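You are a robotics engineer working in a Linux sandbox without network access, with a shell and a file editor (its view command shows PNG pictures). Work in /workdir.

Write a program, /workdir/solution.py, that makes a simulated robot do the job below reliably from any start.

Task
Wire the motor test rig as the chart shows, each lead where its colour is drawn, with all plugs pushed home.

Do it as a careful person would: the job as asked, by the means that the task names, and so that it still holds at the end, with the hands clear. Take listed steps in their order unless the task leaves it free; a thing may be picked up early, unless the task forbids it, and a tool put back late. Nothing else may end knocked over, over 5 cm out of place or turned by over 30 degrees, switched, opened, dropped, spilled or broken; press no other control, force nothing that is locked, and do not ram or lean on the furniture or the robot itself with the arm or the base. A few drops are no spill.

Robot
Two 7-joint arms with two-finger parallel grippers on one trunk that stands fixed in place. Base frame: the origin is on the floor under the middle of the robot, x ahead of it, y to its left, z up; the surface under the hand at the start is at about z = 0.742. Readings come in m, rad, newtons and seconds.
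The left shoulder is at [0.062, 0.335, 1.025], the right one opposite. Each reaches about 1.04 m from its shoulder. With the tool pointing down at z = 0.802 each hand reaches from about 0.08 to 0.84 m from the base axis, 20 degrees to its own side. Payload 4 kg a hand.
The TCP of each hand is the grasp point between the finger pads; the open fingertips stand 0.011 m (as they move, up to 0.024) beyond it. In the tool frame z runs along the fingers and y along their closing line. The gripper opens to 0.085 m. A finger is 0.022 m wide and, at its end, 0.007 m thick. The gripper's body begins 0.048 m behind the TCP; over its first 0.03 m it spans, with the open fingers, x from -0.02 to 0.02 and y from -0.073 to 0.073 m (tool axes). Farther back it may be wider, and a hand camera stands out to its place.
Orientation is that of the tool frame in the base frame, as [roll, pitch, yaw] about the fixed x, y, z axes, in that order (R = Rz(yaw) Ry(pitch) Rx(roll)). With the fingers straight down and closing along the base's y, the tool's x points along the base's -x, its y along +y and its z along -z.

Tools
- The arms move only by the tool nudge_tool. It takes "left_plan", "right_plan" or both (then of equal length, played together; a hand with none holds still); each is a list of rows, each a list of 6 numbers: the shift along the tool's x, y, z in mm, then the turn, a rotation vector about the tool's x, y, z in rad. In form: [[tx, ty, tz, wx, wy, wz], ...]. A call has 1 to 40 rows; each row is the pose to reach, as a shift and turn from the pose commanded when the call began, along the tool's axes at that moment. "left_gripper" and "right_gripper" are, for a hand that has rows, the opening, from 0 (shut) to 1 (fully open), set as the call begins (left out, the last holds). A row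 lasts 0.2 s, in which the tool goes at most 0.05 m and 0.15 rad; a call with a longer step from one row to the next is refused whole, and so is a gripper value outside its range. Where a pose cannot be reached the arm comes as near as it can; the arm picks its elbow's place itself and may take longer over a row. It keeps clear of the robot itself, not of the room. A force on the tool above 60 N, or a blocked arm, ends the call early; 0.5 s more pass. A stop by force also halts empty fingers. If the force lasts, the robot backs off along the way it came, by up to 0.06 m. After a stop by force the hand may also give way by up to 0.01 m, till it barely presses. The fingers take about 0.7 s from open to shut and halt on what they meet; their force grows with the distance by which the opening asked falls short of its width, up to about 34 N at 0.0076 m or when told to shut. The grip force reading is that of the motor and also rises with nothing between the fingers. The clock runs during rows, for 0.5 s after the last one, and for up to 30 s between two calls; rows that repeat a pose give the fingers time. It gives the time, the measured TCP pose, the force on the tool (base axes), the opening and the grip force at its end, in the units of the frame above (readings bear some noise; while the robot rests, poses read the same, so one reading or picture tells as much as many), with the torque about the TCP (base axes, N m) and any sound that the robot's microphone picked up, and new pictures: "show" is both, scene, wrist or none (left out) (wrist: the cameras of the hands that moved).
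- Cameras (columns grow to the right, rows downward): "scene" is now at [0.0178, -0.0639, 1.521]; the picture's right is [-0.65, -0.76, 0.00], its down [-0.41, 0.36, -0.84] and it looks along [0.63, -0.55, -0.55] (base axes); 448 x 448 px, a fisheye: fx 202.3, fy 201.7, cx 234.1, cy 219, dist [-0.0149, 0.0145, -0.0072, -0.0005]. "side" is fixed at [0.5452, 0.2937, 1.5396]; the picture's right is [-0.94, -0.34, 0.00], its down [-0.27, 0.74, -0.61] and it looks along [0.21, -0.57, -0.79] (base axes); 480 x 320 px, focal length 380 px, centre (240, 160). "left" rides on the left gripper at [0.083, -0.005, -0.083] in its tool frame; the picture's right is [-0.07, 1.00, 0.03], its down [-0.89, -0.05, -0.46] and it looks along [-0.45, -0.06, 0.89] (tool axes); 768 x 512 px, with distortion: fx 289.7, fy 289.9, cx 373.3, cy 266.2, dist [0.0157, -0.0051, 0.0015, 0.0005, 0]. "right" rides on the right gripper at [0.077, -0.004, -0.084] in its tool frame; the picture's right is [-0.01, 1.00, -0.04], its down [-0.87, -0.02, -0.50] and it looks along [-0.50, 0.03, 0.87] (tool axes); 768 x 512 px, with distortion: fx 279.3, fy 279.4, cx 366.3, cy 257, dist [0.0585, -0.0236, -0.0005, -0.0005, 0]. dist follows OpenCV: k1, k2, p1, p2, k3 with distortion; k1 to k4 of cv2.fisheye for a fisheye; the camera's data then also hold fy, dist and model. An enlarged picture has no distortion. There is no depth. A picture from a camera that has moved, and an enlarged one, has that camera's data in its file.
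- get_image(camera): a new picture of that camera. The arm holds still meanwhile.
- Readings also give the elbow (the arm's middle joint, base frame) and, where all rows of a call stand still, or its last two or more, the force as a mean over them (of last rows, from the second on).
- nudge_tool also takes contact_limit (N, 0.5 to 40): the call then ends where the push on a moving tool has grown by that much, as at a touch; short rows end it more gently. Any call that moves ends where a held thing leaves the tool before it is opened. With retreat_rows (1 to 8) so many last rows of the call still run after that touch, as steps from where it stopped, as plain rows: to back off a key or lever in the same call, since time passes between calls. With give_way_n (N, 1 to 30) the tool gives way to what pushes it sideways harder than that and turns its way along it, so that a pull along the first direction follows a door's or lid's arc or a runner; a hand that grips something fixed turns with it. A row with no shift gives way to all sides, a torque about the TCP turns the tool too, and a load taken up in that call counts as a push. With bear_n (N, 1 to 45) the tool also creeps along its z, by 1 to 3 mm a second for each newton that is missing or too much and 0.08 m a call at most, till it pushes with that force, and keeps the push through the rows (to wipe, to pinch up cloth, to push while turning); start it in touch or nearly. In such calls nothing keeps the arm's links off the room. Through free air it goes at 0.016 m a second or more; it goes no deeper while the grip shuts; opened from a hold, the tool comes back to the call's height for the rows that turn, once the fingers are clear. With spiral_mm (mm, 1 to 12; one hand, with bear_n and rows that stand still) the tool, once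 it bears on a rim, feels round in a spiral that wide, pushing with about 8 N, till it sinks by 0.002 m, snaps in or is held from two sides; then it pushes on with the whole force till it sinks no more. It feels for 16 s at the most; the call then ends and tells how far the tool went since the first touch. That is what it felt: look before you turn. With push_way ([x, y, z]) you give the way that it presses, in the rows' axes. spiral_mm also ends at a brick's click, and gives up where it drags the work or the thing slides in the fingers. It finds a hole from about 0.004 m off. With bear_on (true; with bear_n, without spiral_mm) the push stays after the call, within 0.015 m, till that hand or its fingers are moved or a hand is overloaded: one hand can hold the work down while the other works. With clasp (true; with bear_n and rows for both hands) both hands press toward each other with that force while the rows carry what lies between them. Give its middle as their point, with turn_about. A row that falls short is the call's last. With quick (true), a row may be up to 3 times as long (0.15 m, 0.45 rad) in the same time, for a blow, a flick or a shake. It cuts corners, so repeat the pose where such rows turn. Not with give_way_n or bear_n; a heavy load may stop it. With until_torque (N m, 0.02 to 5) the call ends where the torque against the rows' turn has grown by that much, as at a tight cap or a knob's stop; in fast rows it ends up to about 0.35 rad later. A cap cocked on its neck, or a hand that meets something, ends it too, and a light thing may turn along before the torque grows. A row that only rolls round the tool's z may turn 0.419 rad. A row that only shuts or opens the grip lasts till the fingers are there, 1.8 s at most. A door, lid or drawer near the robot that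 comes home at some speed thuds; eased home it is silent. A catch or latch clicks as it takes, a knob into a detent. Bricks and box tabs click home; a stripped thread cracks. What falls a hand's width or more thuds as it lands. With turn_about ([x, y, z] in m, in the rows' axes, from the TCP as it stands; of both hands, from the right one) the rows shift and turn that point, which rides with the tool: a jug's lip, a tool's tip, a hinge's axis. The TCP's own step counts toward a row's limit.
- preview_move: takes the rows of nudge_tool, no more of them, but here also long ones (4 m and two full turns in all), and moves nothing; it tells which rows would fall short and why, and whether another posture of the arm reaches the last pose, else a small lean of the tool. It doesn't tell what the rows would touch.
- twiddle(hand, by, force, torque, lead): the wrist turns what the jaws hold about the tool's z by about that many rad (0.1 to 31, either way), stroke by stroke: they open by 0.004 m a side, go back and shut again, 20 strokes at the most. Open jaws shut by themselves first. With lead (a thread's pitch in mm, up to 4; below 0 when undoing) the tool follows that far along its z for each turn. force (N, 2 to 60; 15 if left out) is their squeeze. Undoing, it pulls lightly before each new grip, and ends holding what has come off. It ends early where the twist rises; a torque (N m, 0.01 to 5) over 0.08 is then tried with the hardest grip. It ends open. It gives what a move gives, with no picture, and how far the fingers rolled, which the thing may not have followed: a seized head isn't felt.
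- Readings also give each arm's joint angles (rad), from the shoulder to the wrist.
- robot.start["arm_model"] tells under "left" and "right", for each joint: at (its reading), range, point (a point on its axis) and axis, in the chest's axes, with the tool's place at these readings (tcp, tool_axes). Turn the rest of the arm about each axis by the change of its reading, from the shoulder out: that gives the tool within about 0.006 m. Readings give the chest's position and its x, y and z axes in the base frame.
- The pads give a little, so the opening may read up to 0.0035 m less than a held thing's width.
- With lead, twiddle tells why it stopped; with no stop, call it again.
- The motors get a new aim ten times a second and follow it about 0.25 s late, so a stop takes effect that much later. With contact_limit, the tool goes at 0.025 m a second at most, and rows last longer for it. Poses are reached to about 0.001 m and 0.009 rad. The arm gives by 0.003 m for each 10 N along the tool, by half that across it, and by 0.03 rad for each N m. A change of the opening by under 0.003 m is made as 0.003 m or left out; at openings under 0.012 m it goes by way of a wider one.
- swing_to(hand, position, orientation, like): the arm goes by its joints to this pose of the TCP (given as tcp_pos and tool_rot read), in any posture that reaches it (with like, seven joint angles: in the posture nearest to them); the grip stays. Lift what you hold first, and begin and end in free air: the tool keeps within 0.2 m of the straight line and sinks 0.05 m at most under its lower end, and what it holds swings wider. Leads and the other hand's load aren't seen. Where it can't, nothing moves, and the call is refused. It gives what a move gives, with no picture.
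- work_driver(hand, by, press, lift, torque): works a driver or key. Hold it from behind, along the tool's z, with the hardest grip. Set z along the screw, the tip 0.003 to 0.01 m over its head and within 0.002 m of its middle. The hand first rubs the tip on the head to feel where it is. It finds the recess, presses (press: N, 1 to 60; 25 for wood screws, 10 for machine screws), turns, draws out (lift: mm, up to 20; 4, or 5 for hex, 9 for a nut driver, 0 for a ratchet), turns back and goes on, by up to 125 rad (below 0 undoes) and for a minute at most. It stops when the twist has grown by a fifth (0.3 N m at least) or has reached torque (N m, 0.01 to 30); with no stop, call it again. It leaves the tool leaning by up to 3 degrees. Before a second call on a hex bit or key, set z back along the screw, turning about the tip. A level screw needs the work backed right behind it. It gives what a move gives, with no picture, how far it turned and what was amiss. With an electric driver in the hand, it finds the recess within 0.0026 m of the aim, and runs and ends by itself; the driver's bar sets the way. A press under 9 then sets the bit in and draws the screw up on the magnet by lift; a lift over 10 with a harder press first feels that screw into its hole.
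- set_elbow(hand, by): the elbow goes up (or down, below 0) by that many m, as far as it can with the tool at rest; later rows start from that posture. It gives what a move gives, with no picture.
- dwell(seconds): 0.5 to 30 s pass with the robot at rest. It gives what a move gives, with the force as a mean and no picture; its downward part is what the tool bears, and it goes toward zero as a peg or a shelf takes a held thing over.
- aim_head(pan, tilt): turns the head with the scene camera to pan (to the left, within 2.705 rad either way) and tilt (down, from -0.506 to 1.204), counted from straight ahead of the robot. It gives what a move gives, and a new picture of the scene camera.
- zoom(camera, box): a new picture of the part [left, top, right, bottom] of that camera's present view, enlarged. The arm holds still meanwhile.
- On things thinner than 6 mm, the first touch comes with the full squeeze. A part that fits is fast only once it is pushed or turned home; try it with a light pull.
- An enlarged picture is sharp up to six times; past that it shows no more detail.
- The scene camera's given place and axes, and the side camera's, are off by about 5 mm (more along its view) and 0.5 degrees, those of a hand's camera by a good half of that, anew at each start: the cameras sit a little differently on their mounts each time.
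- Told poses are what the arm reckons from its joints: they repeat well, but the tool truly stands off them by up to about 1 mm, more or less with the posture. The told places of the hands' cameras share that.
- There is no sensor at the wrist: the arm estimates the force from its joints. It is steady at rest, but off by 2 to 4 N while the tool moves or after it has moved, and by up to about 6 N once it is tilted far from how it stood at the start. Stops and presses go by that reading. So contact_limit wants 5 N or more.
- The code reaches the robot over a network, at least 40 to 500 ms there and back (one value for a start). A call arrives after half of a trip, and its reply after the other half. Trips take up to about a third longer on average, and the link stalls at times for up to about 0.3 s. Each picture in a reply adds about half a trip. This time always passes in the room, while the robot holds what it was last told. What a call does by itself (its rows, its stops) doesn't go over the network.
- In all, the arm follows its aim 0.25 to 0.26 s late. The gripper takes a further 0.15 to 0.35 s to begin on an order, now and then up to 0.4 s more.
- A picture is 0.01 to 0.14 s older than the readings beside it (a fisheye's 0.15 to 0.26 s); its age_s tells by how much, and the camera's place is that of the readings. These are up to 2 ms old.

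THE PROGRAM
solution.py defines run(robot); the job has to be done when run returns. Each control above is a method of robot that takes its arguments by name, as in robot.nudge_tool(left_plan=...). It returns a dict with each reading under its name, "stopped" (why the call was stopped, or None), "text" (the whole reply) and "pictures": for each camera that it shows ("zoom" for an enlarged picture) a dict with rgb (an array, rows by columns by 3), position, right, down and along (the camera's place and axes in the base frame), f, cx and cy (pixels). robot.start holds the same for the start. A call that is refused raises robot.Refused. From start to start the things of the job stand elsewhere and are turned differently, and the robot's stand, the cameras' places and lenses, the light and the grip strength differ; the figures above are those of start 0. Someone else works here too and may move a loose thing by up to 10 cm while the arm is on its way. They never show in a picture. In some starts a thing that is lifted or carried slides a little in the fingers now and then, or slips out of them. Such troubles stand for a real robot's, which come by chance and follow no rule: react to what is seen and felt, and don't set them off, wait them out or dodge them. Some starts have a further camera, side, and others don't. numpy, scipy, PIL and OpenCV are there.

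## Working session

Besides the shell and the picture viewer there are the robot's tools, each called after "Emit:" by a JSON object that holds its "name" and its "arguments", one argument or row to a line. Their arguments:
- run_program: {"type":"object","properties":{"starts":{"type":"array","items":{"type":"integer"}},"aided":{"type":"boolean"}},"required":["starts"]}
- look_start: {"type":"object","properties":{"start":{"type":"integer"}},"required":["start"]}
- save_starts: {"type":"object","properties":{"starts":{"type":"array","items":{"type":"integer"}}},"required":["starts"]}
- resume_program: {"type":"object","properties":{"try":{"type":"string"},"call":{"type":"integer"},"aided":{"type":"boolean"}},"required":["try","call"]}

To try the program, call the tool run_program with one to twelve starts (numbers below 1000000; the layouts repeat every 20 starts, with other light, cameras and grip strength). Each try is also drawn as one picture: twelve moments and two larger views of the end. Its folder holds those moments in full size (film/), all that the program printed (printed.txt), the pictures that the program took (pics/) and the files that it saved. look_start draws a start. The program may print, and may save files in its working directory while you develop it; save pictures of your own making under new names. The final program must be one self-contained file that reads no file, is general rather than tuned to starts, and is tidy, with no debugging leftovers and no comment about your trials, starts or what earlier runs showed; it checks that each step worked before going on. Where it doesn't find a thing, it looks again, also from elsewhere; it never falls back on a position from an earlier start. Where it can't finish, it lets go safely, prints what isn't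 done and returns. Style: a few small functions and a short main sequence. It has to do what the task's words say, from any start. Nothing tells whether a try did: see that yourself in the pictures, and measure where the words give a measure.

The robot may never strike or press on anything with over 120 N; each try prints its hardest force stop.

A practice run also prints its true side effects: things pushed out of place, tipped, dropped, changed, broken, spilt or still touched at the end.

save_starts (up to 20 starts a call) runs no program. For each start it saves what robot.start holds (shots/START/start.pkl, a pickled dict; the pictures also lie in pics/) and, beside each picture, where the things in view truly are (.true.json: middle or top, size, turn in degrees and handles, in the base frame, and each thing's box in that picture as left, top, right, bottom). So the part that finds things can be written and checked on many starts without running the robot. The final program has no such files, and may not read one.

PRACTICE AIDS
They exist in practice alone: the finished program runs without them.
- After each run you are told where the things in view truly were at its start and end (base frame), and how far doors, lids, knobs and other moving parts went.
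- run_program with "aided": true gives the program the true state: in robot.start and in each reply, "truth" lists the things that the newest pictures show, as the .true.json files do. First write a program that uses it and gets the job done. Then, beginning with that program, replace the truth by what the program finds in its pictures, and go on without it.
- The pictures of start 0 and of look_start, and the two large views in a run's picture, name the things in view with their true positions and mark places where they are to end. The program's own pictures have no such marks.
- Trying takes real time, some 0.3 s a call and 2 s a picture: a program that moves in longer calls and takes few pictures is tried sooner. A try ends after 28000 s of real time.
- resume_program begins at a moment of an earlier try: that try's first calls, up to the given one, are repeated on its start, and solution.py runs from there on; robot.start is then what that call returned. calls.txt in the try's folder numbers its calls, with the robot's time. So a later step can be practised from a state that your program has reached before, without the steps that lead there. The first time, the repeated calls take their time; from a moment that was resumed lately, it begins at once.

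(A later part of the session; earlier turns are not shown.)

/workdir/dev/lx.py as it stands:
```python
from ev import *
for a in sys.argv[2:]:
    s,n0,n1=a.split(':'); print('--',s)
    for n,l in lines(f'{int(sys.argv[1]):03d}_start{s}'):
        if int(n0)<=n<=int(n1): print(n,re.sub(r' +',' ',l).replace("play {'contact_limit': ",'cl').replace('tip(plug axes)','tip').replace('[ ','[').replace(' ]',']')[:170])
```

Emit:
{"name": "run_program", "arguments": {
  "starts": [504,515,524,535,500,502,506,508,511,514,516,517]
}}

```text
start 504: the program ran to its end; ended at 1530 s after 790 calls; force stops 0; side effects: none; picture: runs/038_start504/film.png
truly, at the start (base frame, m): black lead middle [0.629, 0.553, 0.752]; black plug middle [0.611, 0.557, 0.75], turned 153.0 degrees; black plug middle [0.622, 0.468, 0.75], turned -175.0 degrees; red lead middle [0.693, 0.455, 0.752]; red plug middle [0.671, 0.364, 0.75], turned -21.0 degrees; red plug middle [0.749, 0.39, 0.75], turned 130.0 degrees; orange lead middle [0.629, 0.439, 0.754]; orange plug middle [0.703, 0.307, 0.755], turned -7.0 degrees; orange plug middle [0.54, 0.574, 0.75], turned 13.0 degrees; yellow lead middle [0.748, 0.293, 0.756]; yellow plug middle [0.624, 0.328, 0.751], turned -180.0 degrees; yellow plug middle [0.819, 0.208, 0.75], turned -157.0 degrees; blue lead middle [0.871, 0.128, 0.748]; blue plug middle [0.917, 0.077, 0.751], turned -87.0 degrees; blue plug middle [0.837, 0.041, 0.75], turned -160.0 degrees; black detector middle [0.384, 0.555, 0.756], turned -66.0 degrees
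truly, at the end (base frame, m): black lead middle [0.552, 0.319, 0.79]; black plug middle [0.455, 0.391, 0.79], turned -59.0 degrees; black plug middle [0.589, 0.229, 0.79], turned -109.0 degrees; red lead middle [0.528, 0.371, 0.792]; red plug middle [0.481, 0.357, 0.79], turned -102.0 degrees; red plug middle [0.523, 0.308, 0.79], turned -98.0 degrees; orange lead middle [0.603, 0.296, 0.788]; orange plug middle [0.614, 0.199, 0.79], turned -109.0 degrees; orange plug middle [0.548, 0.277, 0.79], turned -105.0 degrees; yellow lead middle [0.728, 0.145, 0.789]; yellow plug middle [0.644, 0.163, 0.79], turned -117.0 degrees; yellow plug middle [0.713, 0.081, 0.79], turned -119.0 degrees; blue lead middle [0.782, 0.113, 0.786]; blue plug middle [0.739, 0.053, 0.79], turned -74.0 degrees; blue plug middle [0.67, 0.133, 0.79], turned -111.0 degrees; square pillar middle [0.475, 0.657, 0.811], turned -87.0 degrees
All plugs are home.
sim 1530 real 2210 cpu 125

start 515: the program ran to its end; ended at 2372 s after 1119 calls; force stops 1, the hardest at 60 N; side effects: none; picture: runs/038_start515/film.png
truly, at the start (base frame, m): black lead middle [0.761, -0.213, 0.745]; black plug middle [0.75, -0.121, 0.742], turned 71.0 degrees; black plug middle [0.652, -0.227, 0.743], turned 52.0 degrees; red lead middle [0.673, -0.316, 0.749]; red plug middle [0.628, -0.375, 0.744], turned 39.0 degrees; red plug middle [0.755, -0.342, 0.741], turned 170.0 degrees; orange lead middle [0.681, -0.467, 0.741]; orange plug middle [0.74, -0.426, 0.741], turned -23.0 degrees; orange plug middle [0.667, -0.627, 0.741], turned -99.0 degrees; yellow lead middle [0.646, -0.535, 0.742]; yellow plug middle [0.619, -0.418, 0.743], turned -13.0 degrees; yellow plug middle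 [0.581, -0.646, 0.742], turned 171.0 degrees; blue lead middle [0.639, -0.435, 0.747]; blue plug middle [0.577, -0.566, 0.744], turned -12.0 degrees; blue plug middle [0.634, -0.283, 0.744], turned -12.0 degrees; knurled nut middle [0.577, 0.093, 0.743], turned -124.0 degrees
truly, at the end (base frame, m): black lead middle [0.553, -0.233, 0.779]; black plug middle [0.547, -0.332, 0.781], turned -120.0 degrees; black plug middle [0.59, -0.129, 0.781], turned -109.0 degrees; red lead middle [0.627, -0.204, 0.773]; red plug middle [0.577, -0.171, 0.781], turned 161.0 degrees; red plug middle [0.569, -0.231, 0.781], turned -100.0 degrees; orange lead middle [0.532, -0.375, 0.791]; orange plug middle [0.557, -0.274, 0.781], turned -168.0 degrees; orange plug middle [0.532, -0.367, 0.781], turned 49.0 degrees; yellow lead middle [0.532, -0.461, 0.796]; yellow plug middle [0.53, -0.416, 0.781], turned -105.0 degrees; yellow plug middle [0.508, -0.519, 0.781], turned -83.0 degrees; blue lead middle [0.564, -0.51, 0.771]; blue plug middle [0.499, -0.558, 0.781], turned -83.0 degrees; blue plug middle [0.519, -0.457, 0.781], turned -155.0 degrees
All plugs are home.
sim 2372 real 3477 cpu 189

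start 524: the program ran to its end; ended at 3110 s after 1350 calls; force stops 0; side effects: none; picture: runs/038_start524/film.png
truly, at the start (base frame, m): black lead middle [0.629, 0.552, 0.752]; black plug middle [0.612, 0.556, 0.75], turned 155.0 degrees; black plug middle [0.622, 0.468, 0.75], turned -176.0 degrees; red lead middle [0.693, 0.459, 0.752]; red plug middle [0.669, 0.364, 0.75], turned -20.0 degrees; red plug middle [0.758, 0.404, 0.75], turned 124.0 degrees; orange lead middle [0.628, 0.438, 0.754]; orange plug middle [0.703, 0.307, 0.755], turned -5.0 degrees; orange plug middle [0.54, 0.574, 0.75], turned 16.0 degrees; yellow lead middle [0.749, 0.294, 0.755]; yellow plug middle [0.624, 0.328, 0.75], turned -92.0 degrees; yellow plug middle [0.819, 0.209, 0.75], turned -158.0 degrees; blue lead middle [0.871, 0.128, 0.748]; blue plug middle [0.917, 0.077, 0.75], turned -86.0 degrees; blue plug middle [0.839, 0.04, 0.75], turned -159.0 degrees; square pillar middle [0.475, 0.657, 0.811], turned -87.0 degrees
truly, at the end (base frame, m): black lead middle [0.545, 0.333, 0.79]; black plug middle [0.455, 0.391, 0.79], turned -62.0 degrees; black plug middle [0.589, 0.23, 0.79], turned -97.0 degrees; red lead middle [0.511, 0.361, 0.803]; red plug middle [0.481, 0.357, 0.79], turned -105.0 degrees; red plug middle [0.516, 0.311, 0.79], turned 45.0 degrees; orange lead middle [0.594, 0.295, 0.793]; orange plug middle [0.614, 0.199, 0.79], turned -105.0 degrees; orange plug middle [0.548, 0.276, 0.79], turned -118.0 degrees; yellow lead middle [0.733, 0.149, 0.781]; yellow plug middle [0.644, 0.163, 0.79], turned -108.0 degrees; yellow plug middle [0.713, 0.083, 0.79], turned -92.0 degrees; blue lead middle [0.7, 0.136, 0.798];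 blue plug middle [0.735, 0.056, 0.79], turned 4.0 degrees; blue plug middle [0.663, 0.136, 0.79], turned 54.0 degrees; square pillar middle [0.475, 0.657, 0.811], turned -87.0 degrees
All plugs are home.
sim 3110 real 4102 cpu 190

start 535: the program ran to its end; ended at 1851 s after 916 calls; force stops 0; side effects: none; picture: runs/038_start535/film.png
truly, at the start (base frame, m): black lead middle [0.761, -0.214, 0.745]; black plug middle [0.752, -0.118, 0.742], turned 72.0 degrees; black plug middle [0.651, -0.228, 0.743], turned 51.0 degrees; red lead middle [0.673, -0.316, 0.749]; red plug middle [0.628, -0.375, 0.744], turned 34.0 degrees; red plug middle [0.755, -0.343, 0.741], turned 169.0 degrees; orange lead middle [0.681, -0.467, 0.741]; orange plug middle [0.742, -0.426, 0.741], turned -22.0 degrees; orange plug middle [0.667, -0.628, 0.741], turned -96.0 degrees; yellow lead middle [0.646, -0.535, 0.742]; yellow plug middle [0.619, -0.419, 0.743], turned -13.0 degrees; yellow plug middle [0.58, -0.647, 0.742], turned 172.0 degrees; blue lead middle [0.639, -0.435, 0.747]; blue plug middle [0.577, -0.566, 0.744], turned -12.0 degrees; blue plug middle [0.634, -0.283, 0.744], turned -12.0 degrees; knurled nut middle [0.577, 0.093, 0.743], turned -124.0 degrees
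truly, at the end (base frame, m): black lead middle [0.541, -0.235, 0.769]; black plug middle [0.545, -0.334, 0.781], turned -152.0 degrees; black plug middle [0.59, -0.13, 0.781], turned -120.0 degrees; red lead middle [0.62, -0.217, 0.79]; red plug middle [0.566, -0.234, 0.781], turned -158.0 degrees; red plug middle [0.582, -0.168, 0.781], turned -101.0 degrees; orange lead middle [0.608, -0.344, 0.761]; orange plug middle [0.56, -0.272, 0.781], turned -122.0 degrees; orange plug middle [0.539, -0.371, 0.781], turned -106.0 degrees; yellow lead middle [0.587, -0.49, 0.782]; yellow plug middle [0.529, -0.417, 0.781], turned -120.0 degrees; yellow plug middle [0.506, -0.523, 0.781], turned -152.0 degrees; blue lead middle [0.505, -0.521, 0.785]; blue plug middle [0.499, -0.56, 0.782], turned -104.0 degrees; blue plug middle [0.522, -0.455, 0.781], turned -104.0 degrees
All plugs are home.
sim 1851 real 2664 cpu 171

start 500: the program ran to its end; ended at 2140 s after 1065 calls; force stops 1, the hardest at 72 N; side effects: none; picture: runs/038_start500/film.png
truly, at the start (base frame, m): black lead middle [0.736, -0.054, 0.758]; black plug middle [0.735, -0.012, 0.748], turned -1.0 degrees; black plug middle [0.659, 0.023, 0.748], turned -82.0 degrees; red lead middle [0.717, -0.145, 0.751]; red plug middle [0.656, -0.129, 0.751], turned -4.0 degrees; red plug middle [0.655, -0.201, 0.751], turned 73.0 degrees; orange lead middle [0.7, -0.452, 0.75]; orange plug middle [0.705, -0.57, 0.748], turned -63.0 degrees; orange plug middle [0.647, -0.473, 0.748], turned 158.0 degrees; yellow lead middle [0.734, -0.383, 0.75]; yellow plug middle [0.642, -0.285, 0.751], turned 153.0 degrees; yellow plug middle [0.706, -0.521, 0.748], turned -92.0 degrees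; blue lead middle [0.676, -0.525, 0.759]; blue plug middle [0.599, -0.54, 0.749], turned 106.0 degrees; blue plug middle [0.637, -0.536, 0.748], turned 160.0 degrees; knurled nut middle [0.561, 0.194, 0.749], turned -110.0 degrees
truly, at the end (base frame, m): black lead middle [0.607, -0.173, 0.791]; black plug middle [0.567, -0.247, 0.788], turned -148.0 degrees; black plug middle [0.584, -0.039, 0.788], turned -118.0 degrees; red lead middle [0.64, -0.123, 0.781]; red plug middle [0.58, -0.08, 0.788], turned -146.0 degrees; red plug middle [0.576, -0.142, 0.788], turned -92.0 degrees; orange lead middle [0.636, -0.21, 0.782]; orange plug middle [0.563, -0.28, 0.789], turned -23.0 degrees; orange plug middle [0.572, -0.179, 0.788], turned -45.0 degrees; yellow lead middle [0.624, -0.376, 0.783]; yellow plug middle [0.562, -0.33, 0.788], turned -99.0 degrees; yellow plug middle [0.553, -0.435, 0.788], turned -72.0 degrees; blue lead middle [0.565, -0.421, 0.791]; blue plug middle [0.55, -0.477, 0.788], turned -110.0 degrees; blue plug middle [0.558, -0.371, 0.788], turned -125.0 degrees
All plugs are home.
sim 2140 real 3190 cpu 215

start 502: the program ran to its end; ended at 2477 s after 1247 calls; force stops 0; side effects: none; picture: runs/038_start502/film.png
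truly, at the start (base frame, m): black lead middle [0.866, -0.175, 0.737]; black plug middle [0.868, -0.233, 0.737], turned -109.0 degrees; black plug middle [0.828, -0.137, 0.737], turned 92.0 degrees; red lead middle [0.778, -0.261, 0.735]; red plug middle [0.76, -0.079, 0.737], turned -85.0 degrees; red plug middle [0.779, -0.43, 0.737], turned 21.0 degrees; orange lead middle [0.687, -0.438, 0.742]; orange plug middle [0.671, -0.351, 0.742], turned -121.0 degrees; orange plug middle [0.62, -0.54, 0.737], turned 66.0 degrees; yellow lead middle [0.748, -0.571, 0.748]; yellow plug middle [0.696, -0.516, 0.737], turned -106.0 degrees; yellow plug middle [0.696, -0.61, 0.737], turned 97.0 degrees; blue lead middle [0.69, -0.391, 0.744]; blue plug middle [0.751, -0.233, 0.737], turned 46.0 degrees; blue plug middle [0.624, -0.523, 0.749], turned 163.0 degrees; crossbar middle [0.682, 0.264, 0.741], turned -102.0 degrees
truly, at the end (base frame, m): black lead middle [0.628, -0.215, 0.777]; black plug middle [0.571, -0.325, 0.777], turned 29.0 degrees; black plug middle [0.615, -0.126, 0.777], turned -102.0 degrees; red lead middle [0.655, -0.215, 0.774]; red plug middle [0.595, -0.23, 0.777], turned -120.0 degrees; red plug middle [0.607, -0.164, 0.777], turned -79.0 degrees; orange lead middle [0.61, -0.37, 0.785]; orange plug middle [0.588, -0.266, 0.777], turned -63.0 degrees; orange plug middle [0.569, -0.368, 0.777], turned -96.0 degrees; yellow lead middle [0.58, -0.473, 0.792]; yellow plug middle [0.539, -0.522, 0.777], turned -151.0 degrees; yellow plug middle [0.558, -0.417, 0.777], turned -162.0 degrees; blue lead middle [0.591, -0.492, 0.785]; blue plug middle [0.533, -0.56, 0.777], turned -123.0 degrees; blue plug middle [0.551, -0.456, 0.777], turned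 -157.0 degrees
All plugs are home.
sim 2477 real 3709 cpu 210

start 506: the program ran to its end; ended at 2184 s after 960 calls; force stops 0; side effects: none; picture: runs/038_start506/film.png
truly, at the start (base frame, m): black lead middle [0.707, -0.109, 0.75]; black plug middle [0.704, -0.181, 0.741], turned -3.0 degrees; black plug middle [0.697, -0.138, 0.741], turned 32.0 degrees; red lead middle [0.859, -0.007, 0.739]; red plug middle [0.825, 0.086, 0.741], turned 36.0 degrees; red plug middle [0.816, -0.042, 0.741], turned 25.0 degrees; orange lead middle [0.792, -0.216, 0.76]; orange plug middle [0.756, -0.217, 0.741], turned -163.0 degrees; orange plug middle [0.761, -0.279, 0.741], turned 164.0 degrees; yellow lead middle [0.815, -0.328, 0.746]; yellow plug middle [0.757, -0.323, 0.741], turned 2.0 degrees; yellow plug middle [0.755, -0.377, 0.741], turned 142.0 degrees; blue lead middle [0.809, -0.431, 0.751]; blue plug middle [0.787, -0.43, 0.744], turned 75.0 degrees; blue plug middle [0.711, -0.439, 0.741], turned 114.0 degrees; knurled nut middle [0.531, 0.255, 0.742], turned -138.0 degrees
truly, at the end (base frame, m): black lead middle [0.623, -0.109, 0.789]; black plug middle [0.598, 0.031, 0.781], turned -153.0 degrees; black plug middle [0.605, -0.175, 0.781], turned -153.0 degrees; red lead middle [0.655, -0.012, 0.774]; red plug middle [0.604, -0.07, 0.781], turned -90.0 degrees; red plug middle [0.602, -0.005, 0.781], turned -92.0 degrees; orange lead middle [0.662, -0.118, 0.781]; orange plug middle [0.605, -0.108, 0.781], turned -59.0 degrees; orange plug middle [0.609, -0.213, 0.781], turned -104.0 degrees; yellow lead middle [0.672, -0.334, 0.778]; yellow plug middle [0.609, -0.261, 0.781], turned -138.0 degrees; yellow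 plug middle [0.614, -0.365, 0.781], turned -87.0 degrees; blue lead middle [0.643, -0.328, 0.785]; blue plug middle [0.611, -0.301, 0.781], turned -135.0 degrees; blue plug middle [0.615, -0.406, 0.781], turned -103.0 degrees; crossbar middle [0.566, 0.475, 0.745], turned -75.0 degrees
All plugs are home.
sim 2184 real 2853 cpu 171

start 508: the program ran to its end; ended at 1699 s after 879 calls; force stops 0; side effects: none; picture: runs/038_start508/film.png
truly, at the start (base frame, m): black lead middle [0.867, -0.224, 0.751]; black plug middle [0.812, -0.262, 0.753], turned -129.0 degrees; black plug middle [0.887, -0.16, 0.752], turned 42.0 degrees; red lead middle [0.612, -0.478, 0.782]; red plug middle [0.734, -0.466, 0.753], turned -49.0 degrees; red plug middle [0.63, -0.546, 0.753], turned -11.0 degrees; orange lead middle [0.771, -0.302, 0.755]; orange plug middle [0.732, -0.369, 0.755], turned -17.0 degrees; orange plug middle [0.683, -0.32, 0.755], turned -12.0 degrees; yellow lead middle [0.676, -0.559, 0.752]; yellow plug middle [0.647, -0.437, 0.755], turned -27.0 degrees; yellow plug middle [0.616, -0.636, 0.752], turned -147.0 degrees; blue lead middle [0.663, -0.605, 0.754]; blue plug middle [0.649, -0.5, 0.754], turned -2.0 degrees; blue plug middle [0.587, -0.729, 0.752], turned 68.0 degrees; knurled nut middle [0.615, 0.023, 0.754], turned -108.0 degrees
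truly, at the end (base frame, m): black lead middle [0.607, -0.281, 0.8]; black plug middle [0.585, -0.378, 0.792], turned -111.0 degrees; black plug middle [0.621, -0.176, 0.792], turned 111.0 degrees; red lead middle [0.64, -0.324, 0.797]; red plug middle [0.617, -0.217, 0.793], turned -165.0 degrees; red plug middle [0.606, -0.28, 0.792], turned -134.0 degrees; orange lead middle [0.635, -0.388, 0.795]; orange plug middle [0.597, -0.313, 0.792], turned -44.0 degrees; orange plug middle [0.576, -0.419, 0.792], turned -139.0 degrees; yellow lead middle [0.613, -0.529, 0.791]; yellow plug middle [0.545, -0.568, 0.792], turned -127.0 degrees; yellow plug middle [0.566, -0.464, 0.792], turned -150.0 degrees; blue lead middle [0.593, -0.543, 0.8]; blue plug middle [0.56, -0.499, 0.792], turned -79.0 degrees; blue plug middle [0.537, -0.606, 0.793], turned -114.0 degrees
All plugs are home.
sim 1698 real 2695 cpu 170

start 511: the program ran to its end; ended at 1728 s after 851 calls; force stops 0; side effects: none; picture: runs/038_start511/film.png
truly, at the start (base frame, m): black lead middle [0.855, 0.054, 0.757]; black plug middle [0.762, 0.029, 0.752], turned 54.0 degrees; black plug middle [0.813, 0.001, 0.754], turned -92.0 degrees; red lead middle [0.736, -0.132, 0.755]; red plug middle [0.699, -0.189, 0.756], turned 148.0 degrees; red plug middle [0.705, -0.049, 0.754], turned -2.0 degrees; orange lead middle [0.736, -0.369, 0.751]; orange plug middle [0.711, -0.347, 0.752], turned -154.0 degrees; orange plug middle [0.692, -0.478, 0.756], turned 153.0 degrees; yellow lead middle [0.77, -0.409, 0.758]; yellow plug middle [0.78, -0.558, 0.752], turned 130.0 degrees; yellow plug middle [0.708, -0.295, 0.754], turned -81.0 degrees; blue lead middle [0.807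, -0.544, 0.753]; blue plug middle [0.709, -0.533, 0.752], turned 45.0 degrees; blue plug middle [0.747, -0.576, 0.752], turned 142.0 degrees; knurled nut middle [0.628, 0.195, 0.753], turned -136.0 degrees
truly, at the end (base frame, m): black lead middle [0.689, -0.146, 0.787]; black plug middle [0.626, -0.051, 0.792], turned -96.0 degrees; black plug middle [0.62, -0.257, 0.792], turned -92.0 degrees; red lead middle [0.66, -0.124, 0.793]; red plug middle [0.622, -0.157, 0.792], turned -122.0 degrees; red plug middle [0.625, -0.09, 0.792], turned -93.0 degrees; orange lead middle [0.646, -0.226, 0.799]; orange plug middle [0.618, -0.3, 0.792], turned -130.0 degrees; orange plug middle [0.619, -0.191, 0.792], turned -18.0 degrees; yellow lead middle [0.676, -0.4, 0.788]; yellow plug middle [0.617, -0.345, 0.792], turned -118.0 degrees; yellow plug middle [0.614, -0.451, 0.792], turned -110.0 degrees; blue lead middle [0.675, -0.428, 0.797]; blue plug middle [0.612, -0.492, 0.792], turned -117.0 degrees; blue plug middle [0.615, -0.385, 0.792], turned -127.0 degrees
All plugs are home.
sim 1728 real 2515 cpu 134

start 514: the program ran to its end; ended at 3064 s after 1404 calls; force stops 3, the hardest at 79 N; side effects: none; picture: runs/038_start514/film.png
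truly, at the start (base frame, m): black lead middle [0.761, -0.23, 0.752]; black plug middle [0.77, -0.163, 0.753], turned 89.0 degrees; black plug middle [0.661, -0.305, 0.757], turned 90.0 degrees; red lead middle [0.824, -0.234, 0.752]; red plug middle [0.801, -0.083, 0.753], turned 150.0 degrees; red plug middle [0.796, -0.326, 0.754], turned 97.0 degrees; orange lead middle [0.678, -0.368, 0.759]; orange plug middle [0.659, -0.246, 0.759], turned -101.0 degrees; orange plug middle [0.632, -0.485, 0.757], turned 88.0 degrees; yellow lead middle [0.648, -0.592, 0.76]; yellow plug middle [0.619, -0.575, 0.753], turned 18.0 degrees; yellow plug middle [0.641, -0.662, 0.753], turned -139.0 degrees; blue lead middle [0.742, -0.572, 0.754]; blue plug middle [0.674, -0.565, 0.755], turned -27.0 degrees; blue plug middle [0.79, -0.58, 0.756], turned 151.0 degrees; knurled nut middle [0.594, 0.018, 0.754], turned -119.0 degrees
truly, at the end (base frame, m): black lead middle [0.628, -0.253, 0.8]; black plug middle [0.601, -0.153, 0.793], turned -96.0 degrees; black plug middle [0.568, -0.361, 0.793], turned -149.0 degrees; red lead middle [0.642, -0.25, 0.8]; red plug middle [0.585, -0.259, 0.793], turned -124.0 degrees; red plug middle [0.595, -0.194, 0.793], turned -120.0 degrees; orange lead middle [0.567, -0.43, 0.791]; orange plug middle [0.575, -0.3, 0.793], turned 170.0 degrees; orange plug middle [0.562, -0.401, 0.793], turned -161.0 degrees; yellow lead middle [0.602, -0.505, 0.787]; yellow plug middle [0.541, -0.547, 0.793], turned -66.0 degrees; yellow plug middle [0.555, -0.446, 0.793], turned -153.0 degrees; blue lead middle [0.594, -0.531, 0.792]; blue plug middle [0.534, -0.59, 0.793], turned -130.0 degrees; blue plug middle [0.551, -0.484, 0.793], turned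 -117.0 degrees
All plugs are home.
sim 3064 real 4595 cpu 237

start 516: the program ran to its end; ended at 2655 s after 1366 calls; force stops 0; side effects: none; picture: runs/038_start516/film.png
truly, at the start (base frame, m): black lead middle [0.738, -0.249, 0.765]; black plug middle [0.707, -0.251, 0.753], turned -170.0 degrees; black plug middle [0.722, -0.288, 0.751], turned 161.0 degrees; red lead middle [0.738, -0.262, 0.754]; red plug middle [0.718, -0.348, 0.751], turned 166.0 degrees; red plug middle [0.728, -0.191, 0.753], turned 69.0 degrees; orange lead middle [0.802, -0.168, 0.756]; orange plug middle [0.823, -0.27, 0.751], turned 140.0 degrees; orange plug middle [0.87, -0.046, 0.751], turned -9.0 degrees; yellow lead middle [0.792, -0.512, 0.748]; yellow plug middle [0.692, -0.48, 0.754], turned 176.0 degrees; yellow plug middle [0.757, -0.615, 0.752], turned 156.0 degrees; blue lead middle [0.736, -0.576, 0.751]; blue plug middle [0.739, -0.477, 0.773], turned -93.0 degrees; blue plug middle [0.641, -0.56, 0.751], turned 83.0 degrees; black detector middle [0.655, 0.108, 0.757], turned -151.0 degrees
truly, at the end (base frame, m): black lead middle [0.673, -0.211, 0.797]; black plug middle [0.636, -0.078, 0.791], turned -149.0 degrees; black plug middle [0.627, -0.284, 0.791], turned -118.0 degrees; red lead middle [0.693, -0.182, 0.78]; red plug middle [0.631, -0.182, 0.791], turned -133.0 degrees; red plug middle [0.635, -0.114, 0.791], turned -75.0 degrees; orange lead middle [0.663, -0.241, 0.803]; orange plug middle [0.63, -0.22, 0.791], turned -91.0 degrees; orange plug middle [0.625, -0.323, 0.791], turned -108.0 degrees; yellow lead middle [0.599, -0.429, 0.799]; yellow plug middle [0.616, -0.365, 0.791], turned 53.0 degrees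; yellow plug middle [0.617, -0.475, 0.791], turned -96.0 degrees; blue lead middle [0.639, -0.483, 0.802]; blue plug middle [0.615, -0.513, 0.791], turned -73.0 degrees; blue plug middle [0.62, -0.41, 0.791], turned -130.0 degrees
All plugs are home.
sim 2655 real 4449 cpu 203

start 517: the program ran to its end; ended at 1597 s after 801 calls; force stops 0; side effects: none; picture: runs/038_start517/film.png
truly, at the start (base frame, m): black lead middle [0.771, -0.096, 0.767]; black plug middle [0.733, -0.162, 0.755], turned -9.0 degrees; black plug middle [0.714, -0.071, 0.756], turned 108.0 degrees; red lead middle [0.721, -0.28, 0.754]; red plug middle [0.635, -0.366, 0.758], turned -4.0 degrees; red plug middle [0.722, -0.283, 0.755], turned -118.0 degrees; orange lead middle [0.705, -0.241, 0.764]; orange plug middle [0.664, -0.168, 0.756], turned -59.0 degrees; orange plug middle [0.663, -0.246, 0.756], turned 170.0 degrees; yellow lead middle [0.784, -0.509, 0.763]; yellow plug middle [0.705, -0.47, 0.755], turned -45.0 degrees; yellow plug middle [0.698, -0.513, 0.755], turned -17.0 degrees; blue lead middle [0.712, -0.552, 0.756]; blue plug middle [0.642, -0.542, 0.755], turned 154.0 degrees; blue plug middle [0.669, -0.62, 0.755], turned -144.0 degrees; square pillar middle [0.756, 0.047, 0.816], turned -34.0 degrees
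truly, at the end (base frame, m): black lead middle [0.6, -0.199, 0.799]; black plug middle [0.563, -0.305, 0.795], turned -124.0 degrees; black plug middle [0.579, -0.097, 0.795], turned -94.0 degrees; red lead middle [0.609, -0.18, 0.797]; red plug middle [0.576, -0.136, 0.795], turned -90.0 degrees; red plug middle [0.565, -0.199, 0.795], turned 46.0 degrees; orange lead middle [0.581, -0.35, 0.803]; orange plug middle [0.563, -0.244, 0.795], turned 149.0 degrees; orange plug middle [0.56, -0.346, 0.795], turned -142.0 degrees; yellow lead middle [0.595, -0.478, 0.809]; yellow plug middle [0.548, -0.499, 0.795], turned -151.0 degrees; yellow plug middle [0.558, -0.389, 0.795], turned -94.0 degrees; blue lead middle [0.617, -0.504, 0.787]; blue plug middle [0.554, -0.43, 0.795], turned -116.0 degrees; blue plug middle [0.547, -0.537, 0.795], turned -112.0 degrees
All plugs are home.
sim 1596 real 2393 cpu 126
```

```bash
cd /workdir; cp dev/old/solution037.py solution.py; for d in runs/038_*; do echo $d thud $(grep -c -i thud $d/log.txt) left $(grep -c "left the tool" $d/log.txt); done; grep -h -B4 -A2 "passed its limit" runs/038_*/log.txt | sed 's/  */ /g' | cut -c1-260
```

```text
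runs/038_start500 thud 0 left 0
runs/038_start502 thud 0 left 0
runs/038_start504 thud 0 left 0
runs/038_start506 thud 0 left 1
runs/038_start508 thud 0 left 2
runs/038_start511 thud 0 left 0
runs/038_start514 thud 0 left 0
runs/038_start515 thud 0 left 2
runs/038_start516 thud 1 left 5
runs/038_start517 thud 0 left 1
runs/038_start524 thud 0 left 0
runs/038_start535 thud 0 left 0
[676 1419s] laid [161.7 180.5 8.3] pin [-0.8 0.5 -0. ]
[676 1419s] left [161.7 180.5 8.3]
[680 1427s] swing [1. 0.] [ 1. 0.1 1.5 0. -1.7 -1.2 1.3] 
[681 1427s] STOPPED swing_to stopped (right hand): the arm was blocked (hand on something outside); the commanded pose is now the measured one [[-0.05307673946934779, 0.9965393680692897, 0.06396989616502326, 151.9837397686791], [0.7439499356599396, -0.00327131
[682 1433s] play {} the force on the tool passed its limit at 72 N (the readings are from after the at [50. 15.2 65. ] d [-100.7 -33.8 -40.8] F [-7.4 4.2 -2.7] w 58.8
[683 1434s] SETBACK the hand was held up on its way < locate inspect scan look_round look travel
[688 1441s] scan [162. 181. 8.] orange 0.77
--
[550 1190s] SURVEY [-158. 20. 0.] yellow 0.06 [-154 -67 9]
[551 1196s] play {} OUT at [-27. -58.3 196.9] d [-125.3 4.4 2.6] F [-0.9 -1.8 -0.6] w 0.0
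[551 1196s] swing [125. 14.] [ 0. -0.3 -0.5 1.3 0.4 -1. -1. ] 
[552 1196s] REFUSED swing_to it found no way there; nothing moved
[554 1202s] play {} the force on the tool passed its limit at 79 N (the readings are from after the at [301.3 -75.8 175.9] d [-119.1 -2.3 -14.5] F [-23.6 5.8 -9.1] w 0.0
[555 1203s] SETBACK the hand was held up on its way < locate scan look_round look travel
[556 1206s] swing [19. 3.] [ 0.3 -0.1 0.5 -0. 0.6 0.2 -0.6] 
--
[824 1779s] scan [102. 179. 19.] blue 1.16
[824 1779s] INSPECT right blue 1.16 at [101.1 179.6 17.9] pin [-0.1 1. -0.3] sl [-1. -0.1 0.2] moved 1
[824 1779s] plan 2.0 grasp 0.8 o20 sq1 slant -74.5 z [-0.2 -0. -1. ] socket 9 [0.3 0.9]
[830 1798s] swing [0. 0.] [ 0.1 0.1 0.7 0. -0.6 -0.2 0.1] 
[834 1806s] play {} the force on the tool passed its limit at 60 N (the readings are from after the at [104. 165.7 37.1] d [-0.7 1.3 5.4] F [1.1 1. 2. ] w 12.0
[835 1808s] picked w 12.0 miss [1.4 0. 5.2] F [-0.9 -0.8 -0.9]
[837 1812s] in hand 0.65 d [1. 0.8 0.4] tip(plug axes) [ 0.8 -1.1 -0.8] slant -74.5 -73.6 w 12.0
--
[984 2156s] picked w 33.6 miss [0. 0. 1.1] F [-1.1 -0.6 -2.6]
[993 2182s] laid [ 4.2 179.1 10.3] pin [ 0.4 0.9 -0.1]
[993 2182s] left [ 4.2 179.1 10.3]
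[997 2192s] swing [1. 0.] [ 0.9 0.2 1.2 0. -1.9 -1.1 1.6] 
[998 2192s] STOPPED swing_to stopped (right hand): the force on the tool passed its limit at 70 N (the readings are from after the stop); the commanded pose is now the measured one [[-0.02958870141275233, 0.999036853241135, 0.032401768697980726, -7.31420371816
[1003 2206s] scan [ 4. 179. 10.] blue 1.18 | red 0.75
[1003 2206s] INSPECT right blue 1.18 at [ 6.6 179.9 6.7] pin [ 0.9 0.4 -0.1] sl [-0.4 0.9 -0. ] moved 4
--
[34 68s] swing [1. 0.] [-0.2 0.2 -0.8 -0. 0.7 -0.2 -0.2] 
[39 77s] calibrated left [ 540.9 -343. 735.2] [132. 128. 114.]
[40 82s] swing [2. 0.] [-0. -0.2 0.2 1.3 1.3 -0.8 -1.6] 
[46 97s] play {'contact_limit': 8} TOUCH at [-219.8 -24.6 63.9] d [ 0.2 -0.6 10.1] F [-1.2 -1.1 1.8] w 0.0
[50 103s] play {'contact_limit': 8} the force on the tool passed its limit at 60 N (the readings are from after the at [-180.1 -23.4 63.8] d [-0.1 0.6 10. ] F [-1.2 0.8 1.3] w 0.0
[51 105s] felt 735.2077694227876
[63 130s] swing [1. 0.] [ 0.8 0.2 1.1 0. -1.4 0.5 1.4] 
```

```bash
cd /workdir; grep "STOPPED swing\|was blocked" runs/029_*/log.txt runs/036_*/log.txt runs/038_*/log.txt | sed 's/  */ /g; s/runs\///; s/\/log.txt//; s/; the commanded pose is now the measured one//' | python3 -c "
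import sys,re
for l in sys.stdin: print(re.sub(r'(\d\.\d\d)\d+',r'\1',l.strip())[:300])"; cd dev; python3 lx.py 038 514:535:562 | cut -c1-200; grep -h "^\[[0-9 s]*\]   swing" ../runs/03[68]_*/log.txt | wc -l;  grep -h "REFUSED" ../runs/03[68]_*/log.txt | cut -d']' -f2 | sort | uniq -c
```

```text
038_start500:[242 542s] play {} the arm was blocked (hand on something outside) at [-148.8 -128.5 207.8] d [ 9.5 -40.5 11.2] F [-0.6 0.3 -6.5] w 37.2
038_start500:[243 544s] play {} the arm was blocked (hand on something outside) at [-147.8 -136.7 218.8] d [ -4. -23.6 36.2] F [ 0.2 1.2 -6.1] w 37.2
038_start500:[681 1427s] STOPPED swing_to stopped (right hand): the arm was blocked (hand on something outside) [[-0.05, 0.99, 0.06, 151.98], [0.74, -0.00, 0.66, 48.73], [0.66, 0.08, -0.74, 105.66]]
038_start508:[723 1419s] STOPPED swing_to stopped (right hand): the held thing left the tool [[-0.27, -0.01, -0.96, 237.20], [-0.01, 0.99, -0.01, 8.31], [0.96, 0.01, -0.27, 139.47]]
038_start514:[450 1032s] play {} the arm was blocked at [ 89.7 74.3 158.7] d [ 7.9 -9.2 -19.4] F [ 3.8 -5.7 -5.2] w 1.5
038_start514:[495 1098s] play {} the arm was blocked at [ 96. 106.8 137. ] d [ 8.4 -19.7 -88.4] F [ 4.7 -4.5 -2. ] w 1.5
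038_start514:[497 1102s] play {} the arm was blocked at [ 39.6 28.9 142.6] d [ 41.8 -20.7 -53.6] F [ 7.9 -4.9 -6.1] w 1.2
038_start514:[998 2192s] STOPPED swing_to stopped (right hand): the force on the tool passed its limit at 70 N (the readings are from after the stop) [[-0.02, 0.99, 0.03, -7.31], [0.71, -0.00, 0.70, 47.17], [0.70, 0.04, -0.71, 110.56]]
-- 514
537 SURVEY [342. 110. 0.] 
540 swing [1. 0.] [0.6 -0.1 0.8 0. -1.1 -0.4 0.9] 
541 REFUSED swing_to it found no way there; nothing moved
544 SURVEY [92. 250. 0.] 
550 SURVEY [-158. 20. 0.] yellow 0.06 [-154 -67 9]
551 play {} OUT at [-27. -58.3 196.9] d [-125.3 4.4 2.6] F [-0.9 -1.8 -0.6] w 0.0
551 swing [125. 14.] [0. -0.3 -0.5 1.3 0.4 -1. -1.] 
552 REFUSED swing_to it found no way there; nothing moved
554 play {} the force on the tool passed its limit at 79 N (the readings are from after the at [301.3 -75.8 175.9] d [-119.1 -2.3 -14.5] F [-23.6 5.8 -9.1] w 0.0
555 SETBACK the hand was held up on its way < locate scan look_round look travel
556 swing [19. 3.] [0.3 -0.1 0.5 -0. 0.6 0.2 -0.6] 
562 SURVEY [342. 20. 0.] 
824
     49    REFUSED swing_to it found no way there; nothing moved
```

```bash
cd /workdir/dev; python3 lx.py 038 514:436:500 | cut -c1-170;  python3 lx.py 038 500:228:250 | cut -c1-170; grep -h "^\[[0-9 s]*\]   swing" ../runs/03[68]_*/log.txt | python3 -c "
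import sys,re,numpy as np
R=[]
for l in sys.stdin:
    m=re.findall(r'\[([^\]]*)\]',l); a=np.float32(m[1].split()); j=np.float32(m[2].split()); R.append((a.max(),abs(j).max(),'hold' in l))
R=np.array(R)
for name,s in (('reached',R[:,0]<=4),('not',R[:,0]>4)): print(name,s.sum(),np.histogram(R[s,1],[0,.6,.8,1,1.2,1.5,1.8,2.2,2.6,7])[0],R[s,2].sum())
"
```

```text
-- 514
438 picked w 12.3 miss [-0.9 0. 0.2] F [0.8 -0.6 -1.3]
440 cl14} TOUCH at [124.2 133. 101.4] d [94.5 -46.3 13.4] F [2.6 -4.1 -1.] w 1.5
441 SETBACK the hand was held up on its way < attempt advance put_aside lay_down travel
442 left [143.4 121.3 28.9]
448 swing [18. 3.] [0.1 0. 0.2 0. -0.1 -0. 0.1] 
450 play {} the arm was blocked at [89.7 74.3 158.7] d [7.9 -9.2 -19.4] F [3.8 -5.7 -5.2] w 1.5
451 SETBACK the hand was held up on its way < locate inspect scan look_round look travel
453 scan [143. 121. 29.] yellow 0.40 | blue 0.30
454 swing [7. 1.] [-0.1 0.1 -0.2 -0. 0.2 -0. -0.1] 
457 swing [13. 2.] [-0. 0. 0. 0. 0. 0. -0.] 
459 swing [14. 2.] [-0. 0. -0. -0. 0. 0. -0.] 
461 swing [15. 2.] [-0. 0. -0. -0. 0. 0. -0.] 
463 swing [14. 1.] [-0. 0. -0. -0. 0. 0. 0.] 
465 swing [14. 2.] [-0. 0. -0. -0. 0. 0. -0.] 
467 swing [14. 1.] [-0. 0. -0. -0. 0. 0. -0.] 
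469 swing [13. 2.] [-0. 0. -0. -0. 0. 0. -0.] 
471 swing [13. 2.] [-0. 0. -0. -0. 0. 0. -0.] 
472 SETBACK there is no way to a pose < locate inspect scan look_round look travel
473 swing [14. 2.] [0.1 0. 0.2 0. -0.1 -0. 0.1] 
475 swing [12. 2.] [-0. 0. 0. 0. 0. 0. 0.] 
477 swing [12. 2.] [-0. 0. 0. 0. 0. 0. -0.] 
479 swing [12. 2.] [-0. 0. 0. 0. 0. 0. 0.] 
481 swing [12. 1.] [-0. 0. 0. 0. 0. -0. 0.] 
483 swing [12. 1.] [-0. 0. 0. 0. -0. -0. 0.] 
485 swing [12. 1.] [-0. 0. 0. 0. -0. 0. 0.] 
487 swing [11. 2.] [-0. 0. 0. -0. -0. 0. 0.] 
488 SETBACK there is no way to a pose < locate inspect scan look_round look travel
489 swing [14. 2.] [0.4 -0.1 0.5 -0. -0.7 -0.2 0.7] 
491 SETBACK a place cannot be looked at from enough sides < plan locate inspect scan look_round
492 swing [3. 0.] [-0.3 0.3 -0.7 -0. 0.7 0. -0.5] 
495 play {} the arm was blocked at [96. 106.8 137.] d [8.4 -19.7 -88.4] F [4.7 -4.5 -2.] w 1.5
496 SETBACK the hand was held up on its way < locate scan look_round look travel
497 play {} the arm was blocked at [39.6 28.9 142.6] d [41.8 -20.7 -53.6] F [7.9 -4.9 -6.1] w 1.2
498 SETBACK the hand was held up on its way < locate scan look_round look travel
499 swing [10. 1.] [0.1 0. 0.2 -0. -0.2 -0. 0.2] 
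-- 500
233 in hand 0.70 d [-0.3 -0.5 0.2] tip [-0.5 -0.7 0.3] slant -90.8 -90.0 w 12.1
235 cl7} TOUCH at [-169.3 -18.9 80.9] d [-1.2 -0.4 11.4] F [-1.2 -0.3 -4.] w 12.1
236 play {'bear_n': 16, 'spiral_mm': 3} SANK at [-169.5 -20.4 73.9] d [-0.2 -1.4 -7.] F [-2.2 3.1 -5.3] w 12.1
240 play {} OUT at [-133.9 -82.1 131.9] d [-9.8 15.9 -8.1] F [-0.2 3.2 -6.] w 37.2
242 play {} the arm was blocked (hand on something outside) at [-148.8 -128.5 207.8] d [9.5 -40.5 11.2] F [-0.6 0.3 -6.5] w 37.2
243 play {} the arm was blocked (hand on something outside) at [-147.8 -136.7 218.8] d [-4. -23.6 36.2] F [0.2 1.2 -6.1] w 37.2
243 SETBACK the hand was held up on its way < try_plug attempt push_home press point_at travel
reached 714 [ 11 214 102 127 144 108   8   0   0] 115.0
not 110 [39 10 11 13 11 24  2  0  0] 32.0
```

```bash
cd /workdir; python3 - <<'EOF'
import glob,cv2,numpy as np,re
d='runs/038_start514'
zs=sorted(glob.glob(d+'/pics/*_zoom.png'),key=lambda p:int(re.search(r'/(\d+)_zoom',p)[1]))
zs=[z for z in zs if 525<=int(re.search(r'/(\d+)_zoom',z)[1])<=575]
print([z[-12:-9] for z in zs])
zs=zs[-20:]
ims=[]
for z in zs:
    im=cv2.resize(cv2.imread(z),(300,200),interpolation=cv2.INTER_AREA); cv2.putText(im,z[-12:-9],(5,25),0,0.7,(0,255,0),2); ims.append(im)
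cv2.imwrite('view/a.png',np.vstack([np.hstack(ims[i:i+5]) for i in range(0,len(ims)//5*5,5)]))
EOF
cd dev; python3 lx.py 038 514:499:536 | cut -c1-150;  python3 lx.py 038 514:562:600 | cut -c1-150; grep -h " w [0-9.]*$" ../runs/03[68]_*/log.txt ../runs/029_*/log.txt | awk '{print $NF}' | awk '$1<4' | sort -n | uniq -c | tr '\n' ';' | sed 's/  */ /g'
```

```text
['547', '550', '573', '575']
-- 514
499 swing [10. 1.] [0.1 0. 0.2 -0. -0.2 -0. 0.2] 
501 swing [8. 1.] [0. 0. 0. -0. -0. 0. 0.] 
503 swing [8. 1.] [0. 0. 0. -0. -0. 0. 0.] 
505 swing [8. 1.] [0. 0. 0.1 -0. -0. 0. 0.] 
507 swing [8. 1.] [0. 0. 0.1 -0. -0. 0. 0.] 
509 swing [8. 1.] [0. 0. 0. -0. -0. 0. 0.] 
511 swing [8. 1.] [0. 0. 0.1 -0. -0. 0. 0.] 
513 swing [8. 1.] [0. 0. 0. -0. -0. 0. 0.1] 
514 SETBACK there is no way to a pose < locate scan look_round look travel
514 SETBACK a place cannot be looked at from enough sides < plan locate scan look_round
515 swing [6. 1.] [-0.2 0.1 -0.3 -0. 0.2 -0. -0.2] 
518 heard: pop
521 SURVEY [92. 20. 0.] 
522 swing [4. 1.] [-0. 0.1 -0.2 -0. 0.2 -0.1 -0.1] 
528 SURVEY [-158. 110. 0.] 
529 swing [1. 0.] [-0.8 0.1 -0.6 1.3 1.3 -1. -0.8] 
-- 514
562 SURVEY [342. 20. 0.] 
570 SURVEY [-158. 250. 0.] yellow 0.09 [-59 142 10]
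576 scan [-59. 142. 10.] blue 0.95 | yellow 0.34 | yellow 0.17
582 scan [-95. 149. 5.] yellow 0.96 | yellow 0.47
582 INSPECT right yellow 0.96 at [-96.3 150. 6.4] pin [-0.8 -0.6 -0.] sl [-0.6 0.8 0.3] moved 3
582 plan 3.8 grasp 1.3 o21 sq1 slant -89.3 z [-0.1 0.2 -1.] socket 6 [-0.9 0.5]
593 SETBACK the fingers missed the plug < wire_all wire try_plug attempt advance pick
600 scan [-118. 174. 12.] red 0.82
 1575 0.0; 1 1.2; 3 1.5; 1 2.4; 2 2.7; 2 2.8;Traceback (most recent call last):
  File "<stdin>", line 10, in <module>
    return _nx.concatenate(arrs, 0, dtype=dtype, casting=casting)
           ~~~~~~~~~~~~~~~^^^^^^^^^^^^^^^^^^^^^^^^^^^^^^^^^^^^^^^
ValueError: need at least one array to concatenate
```

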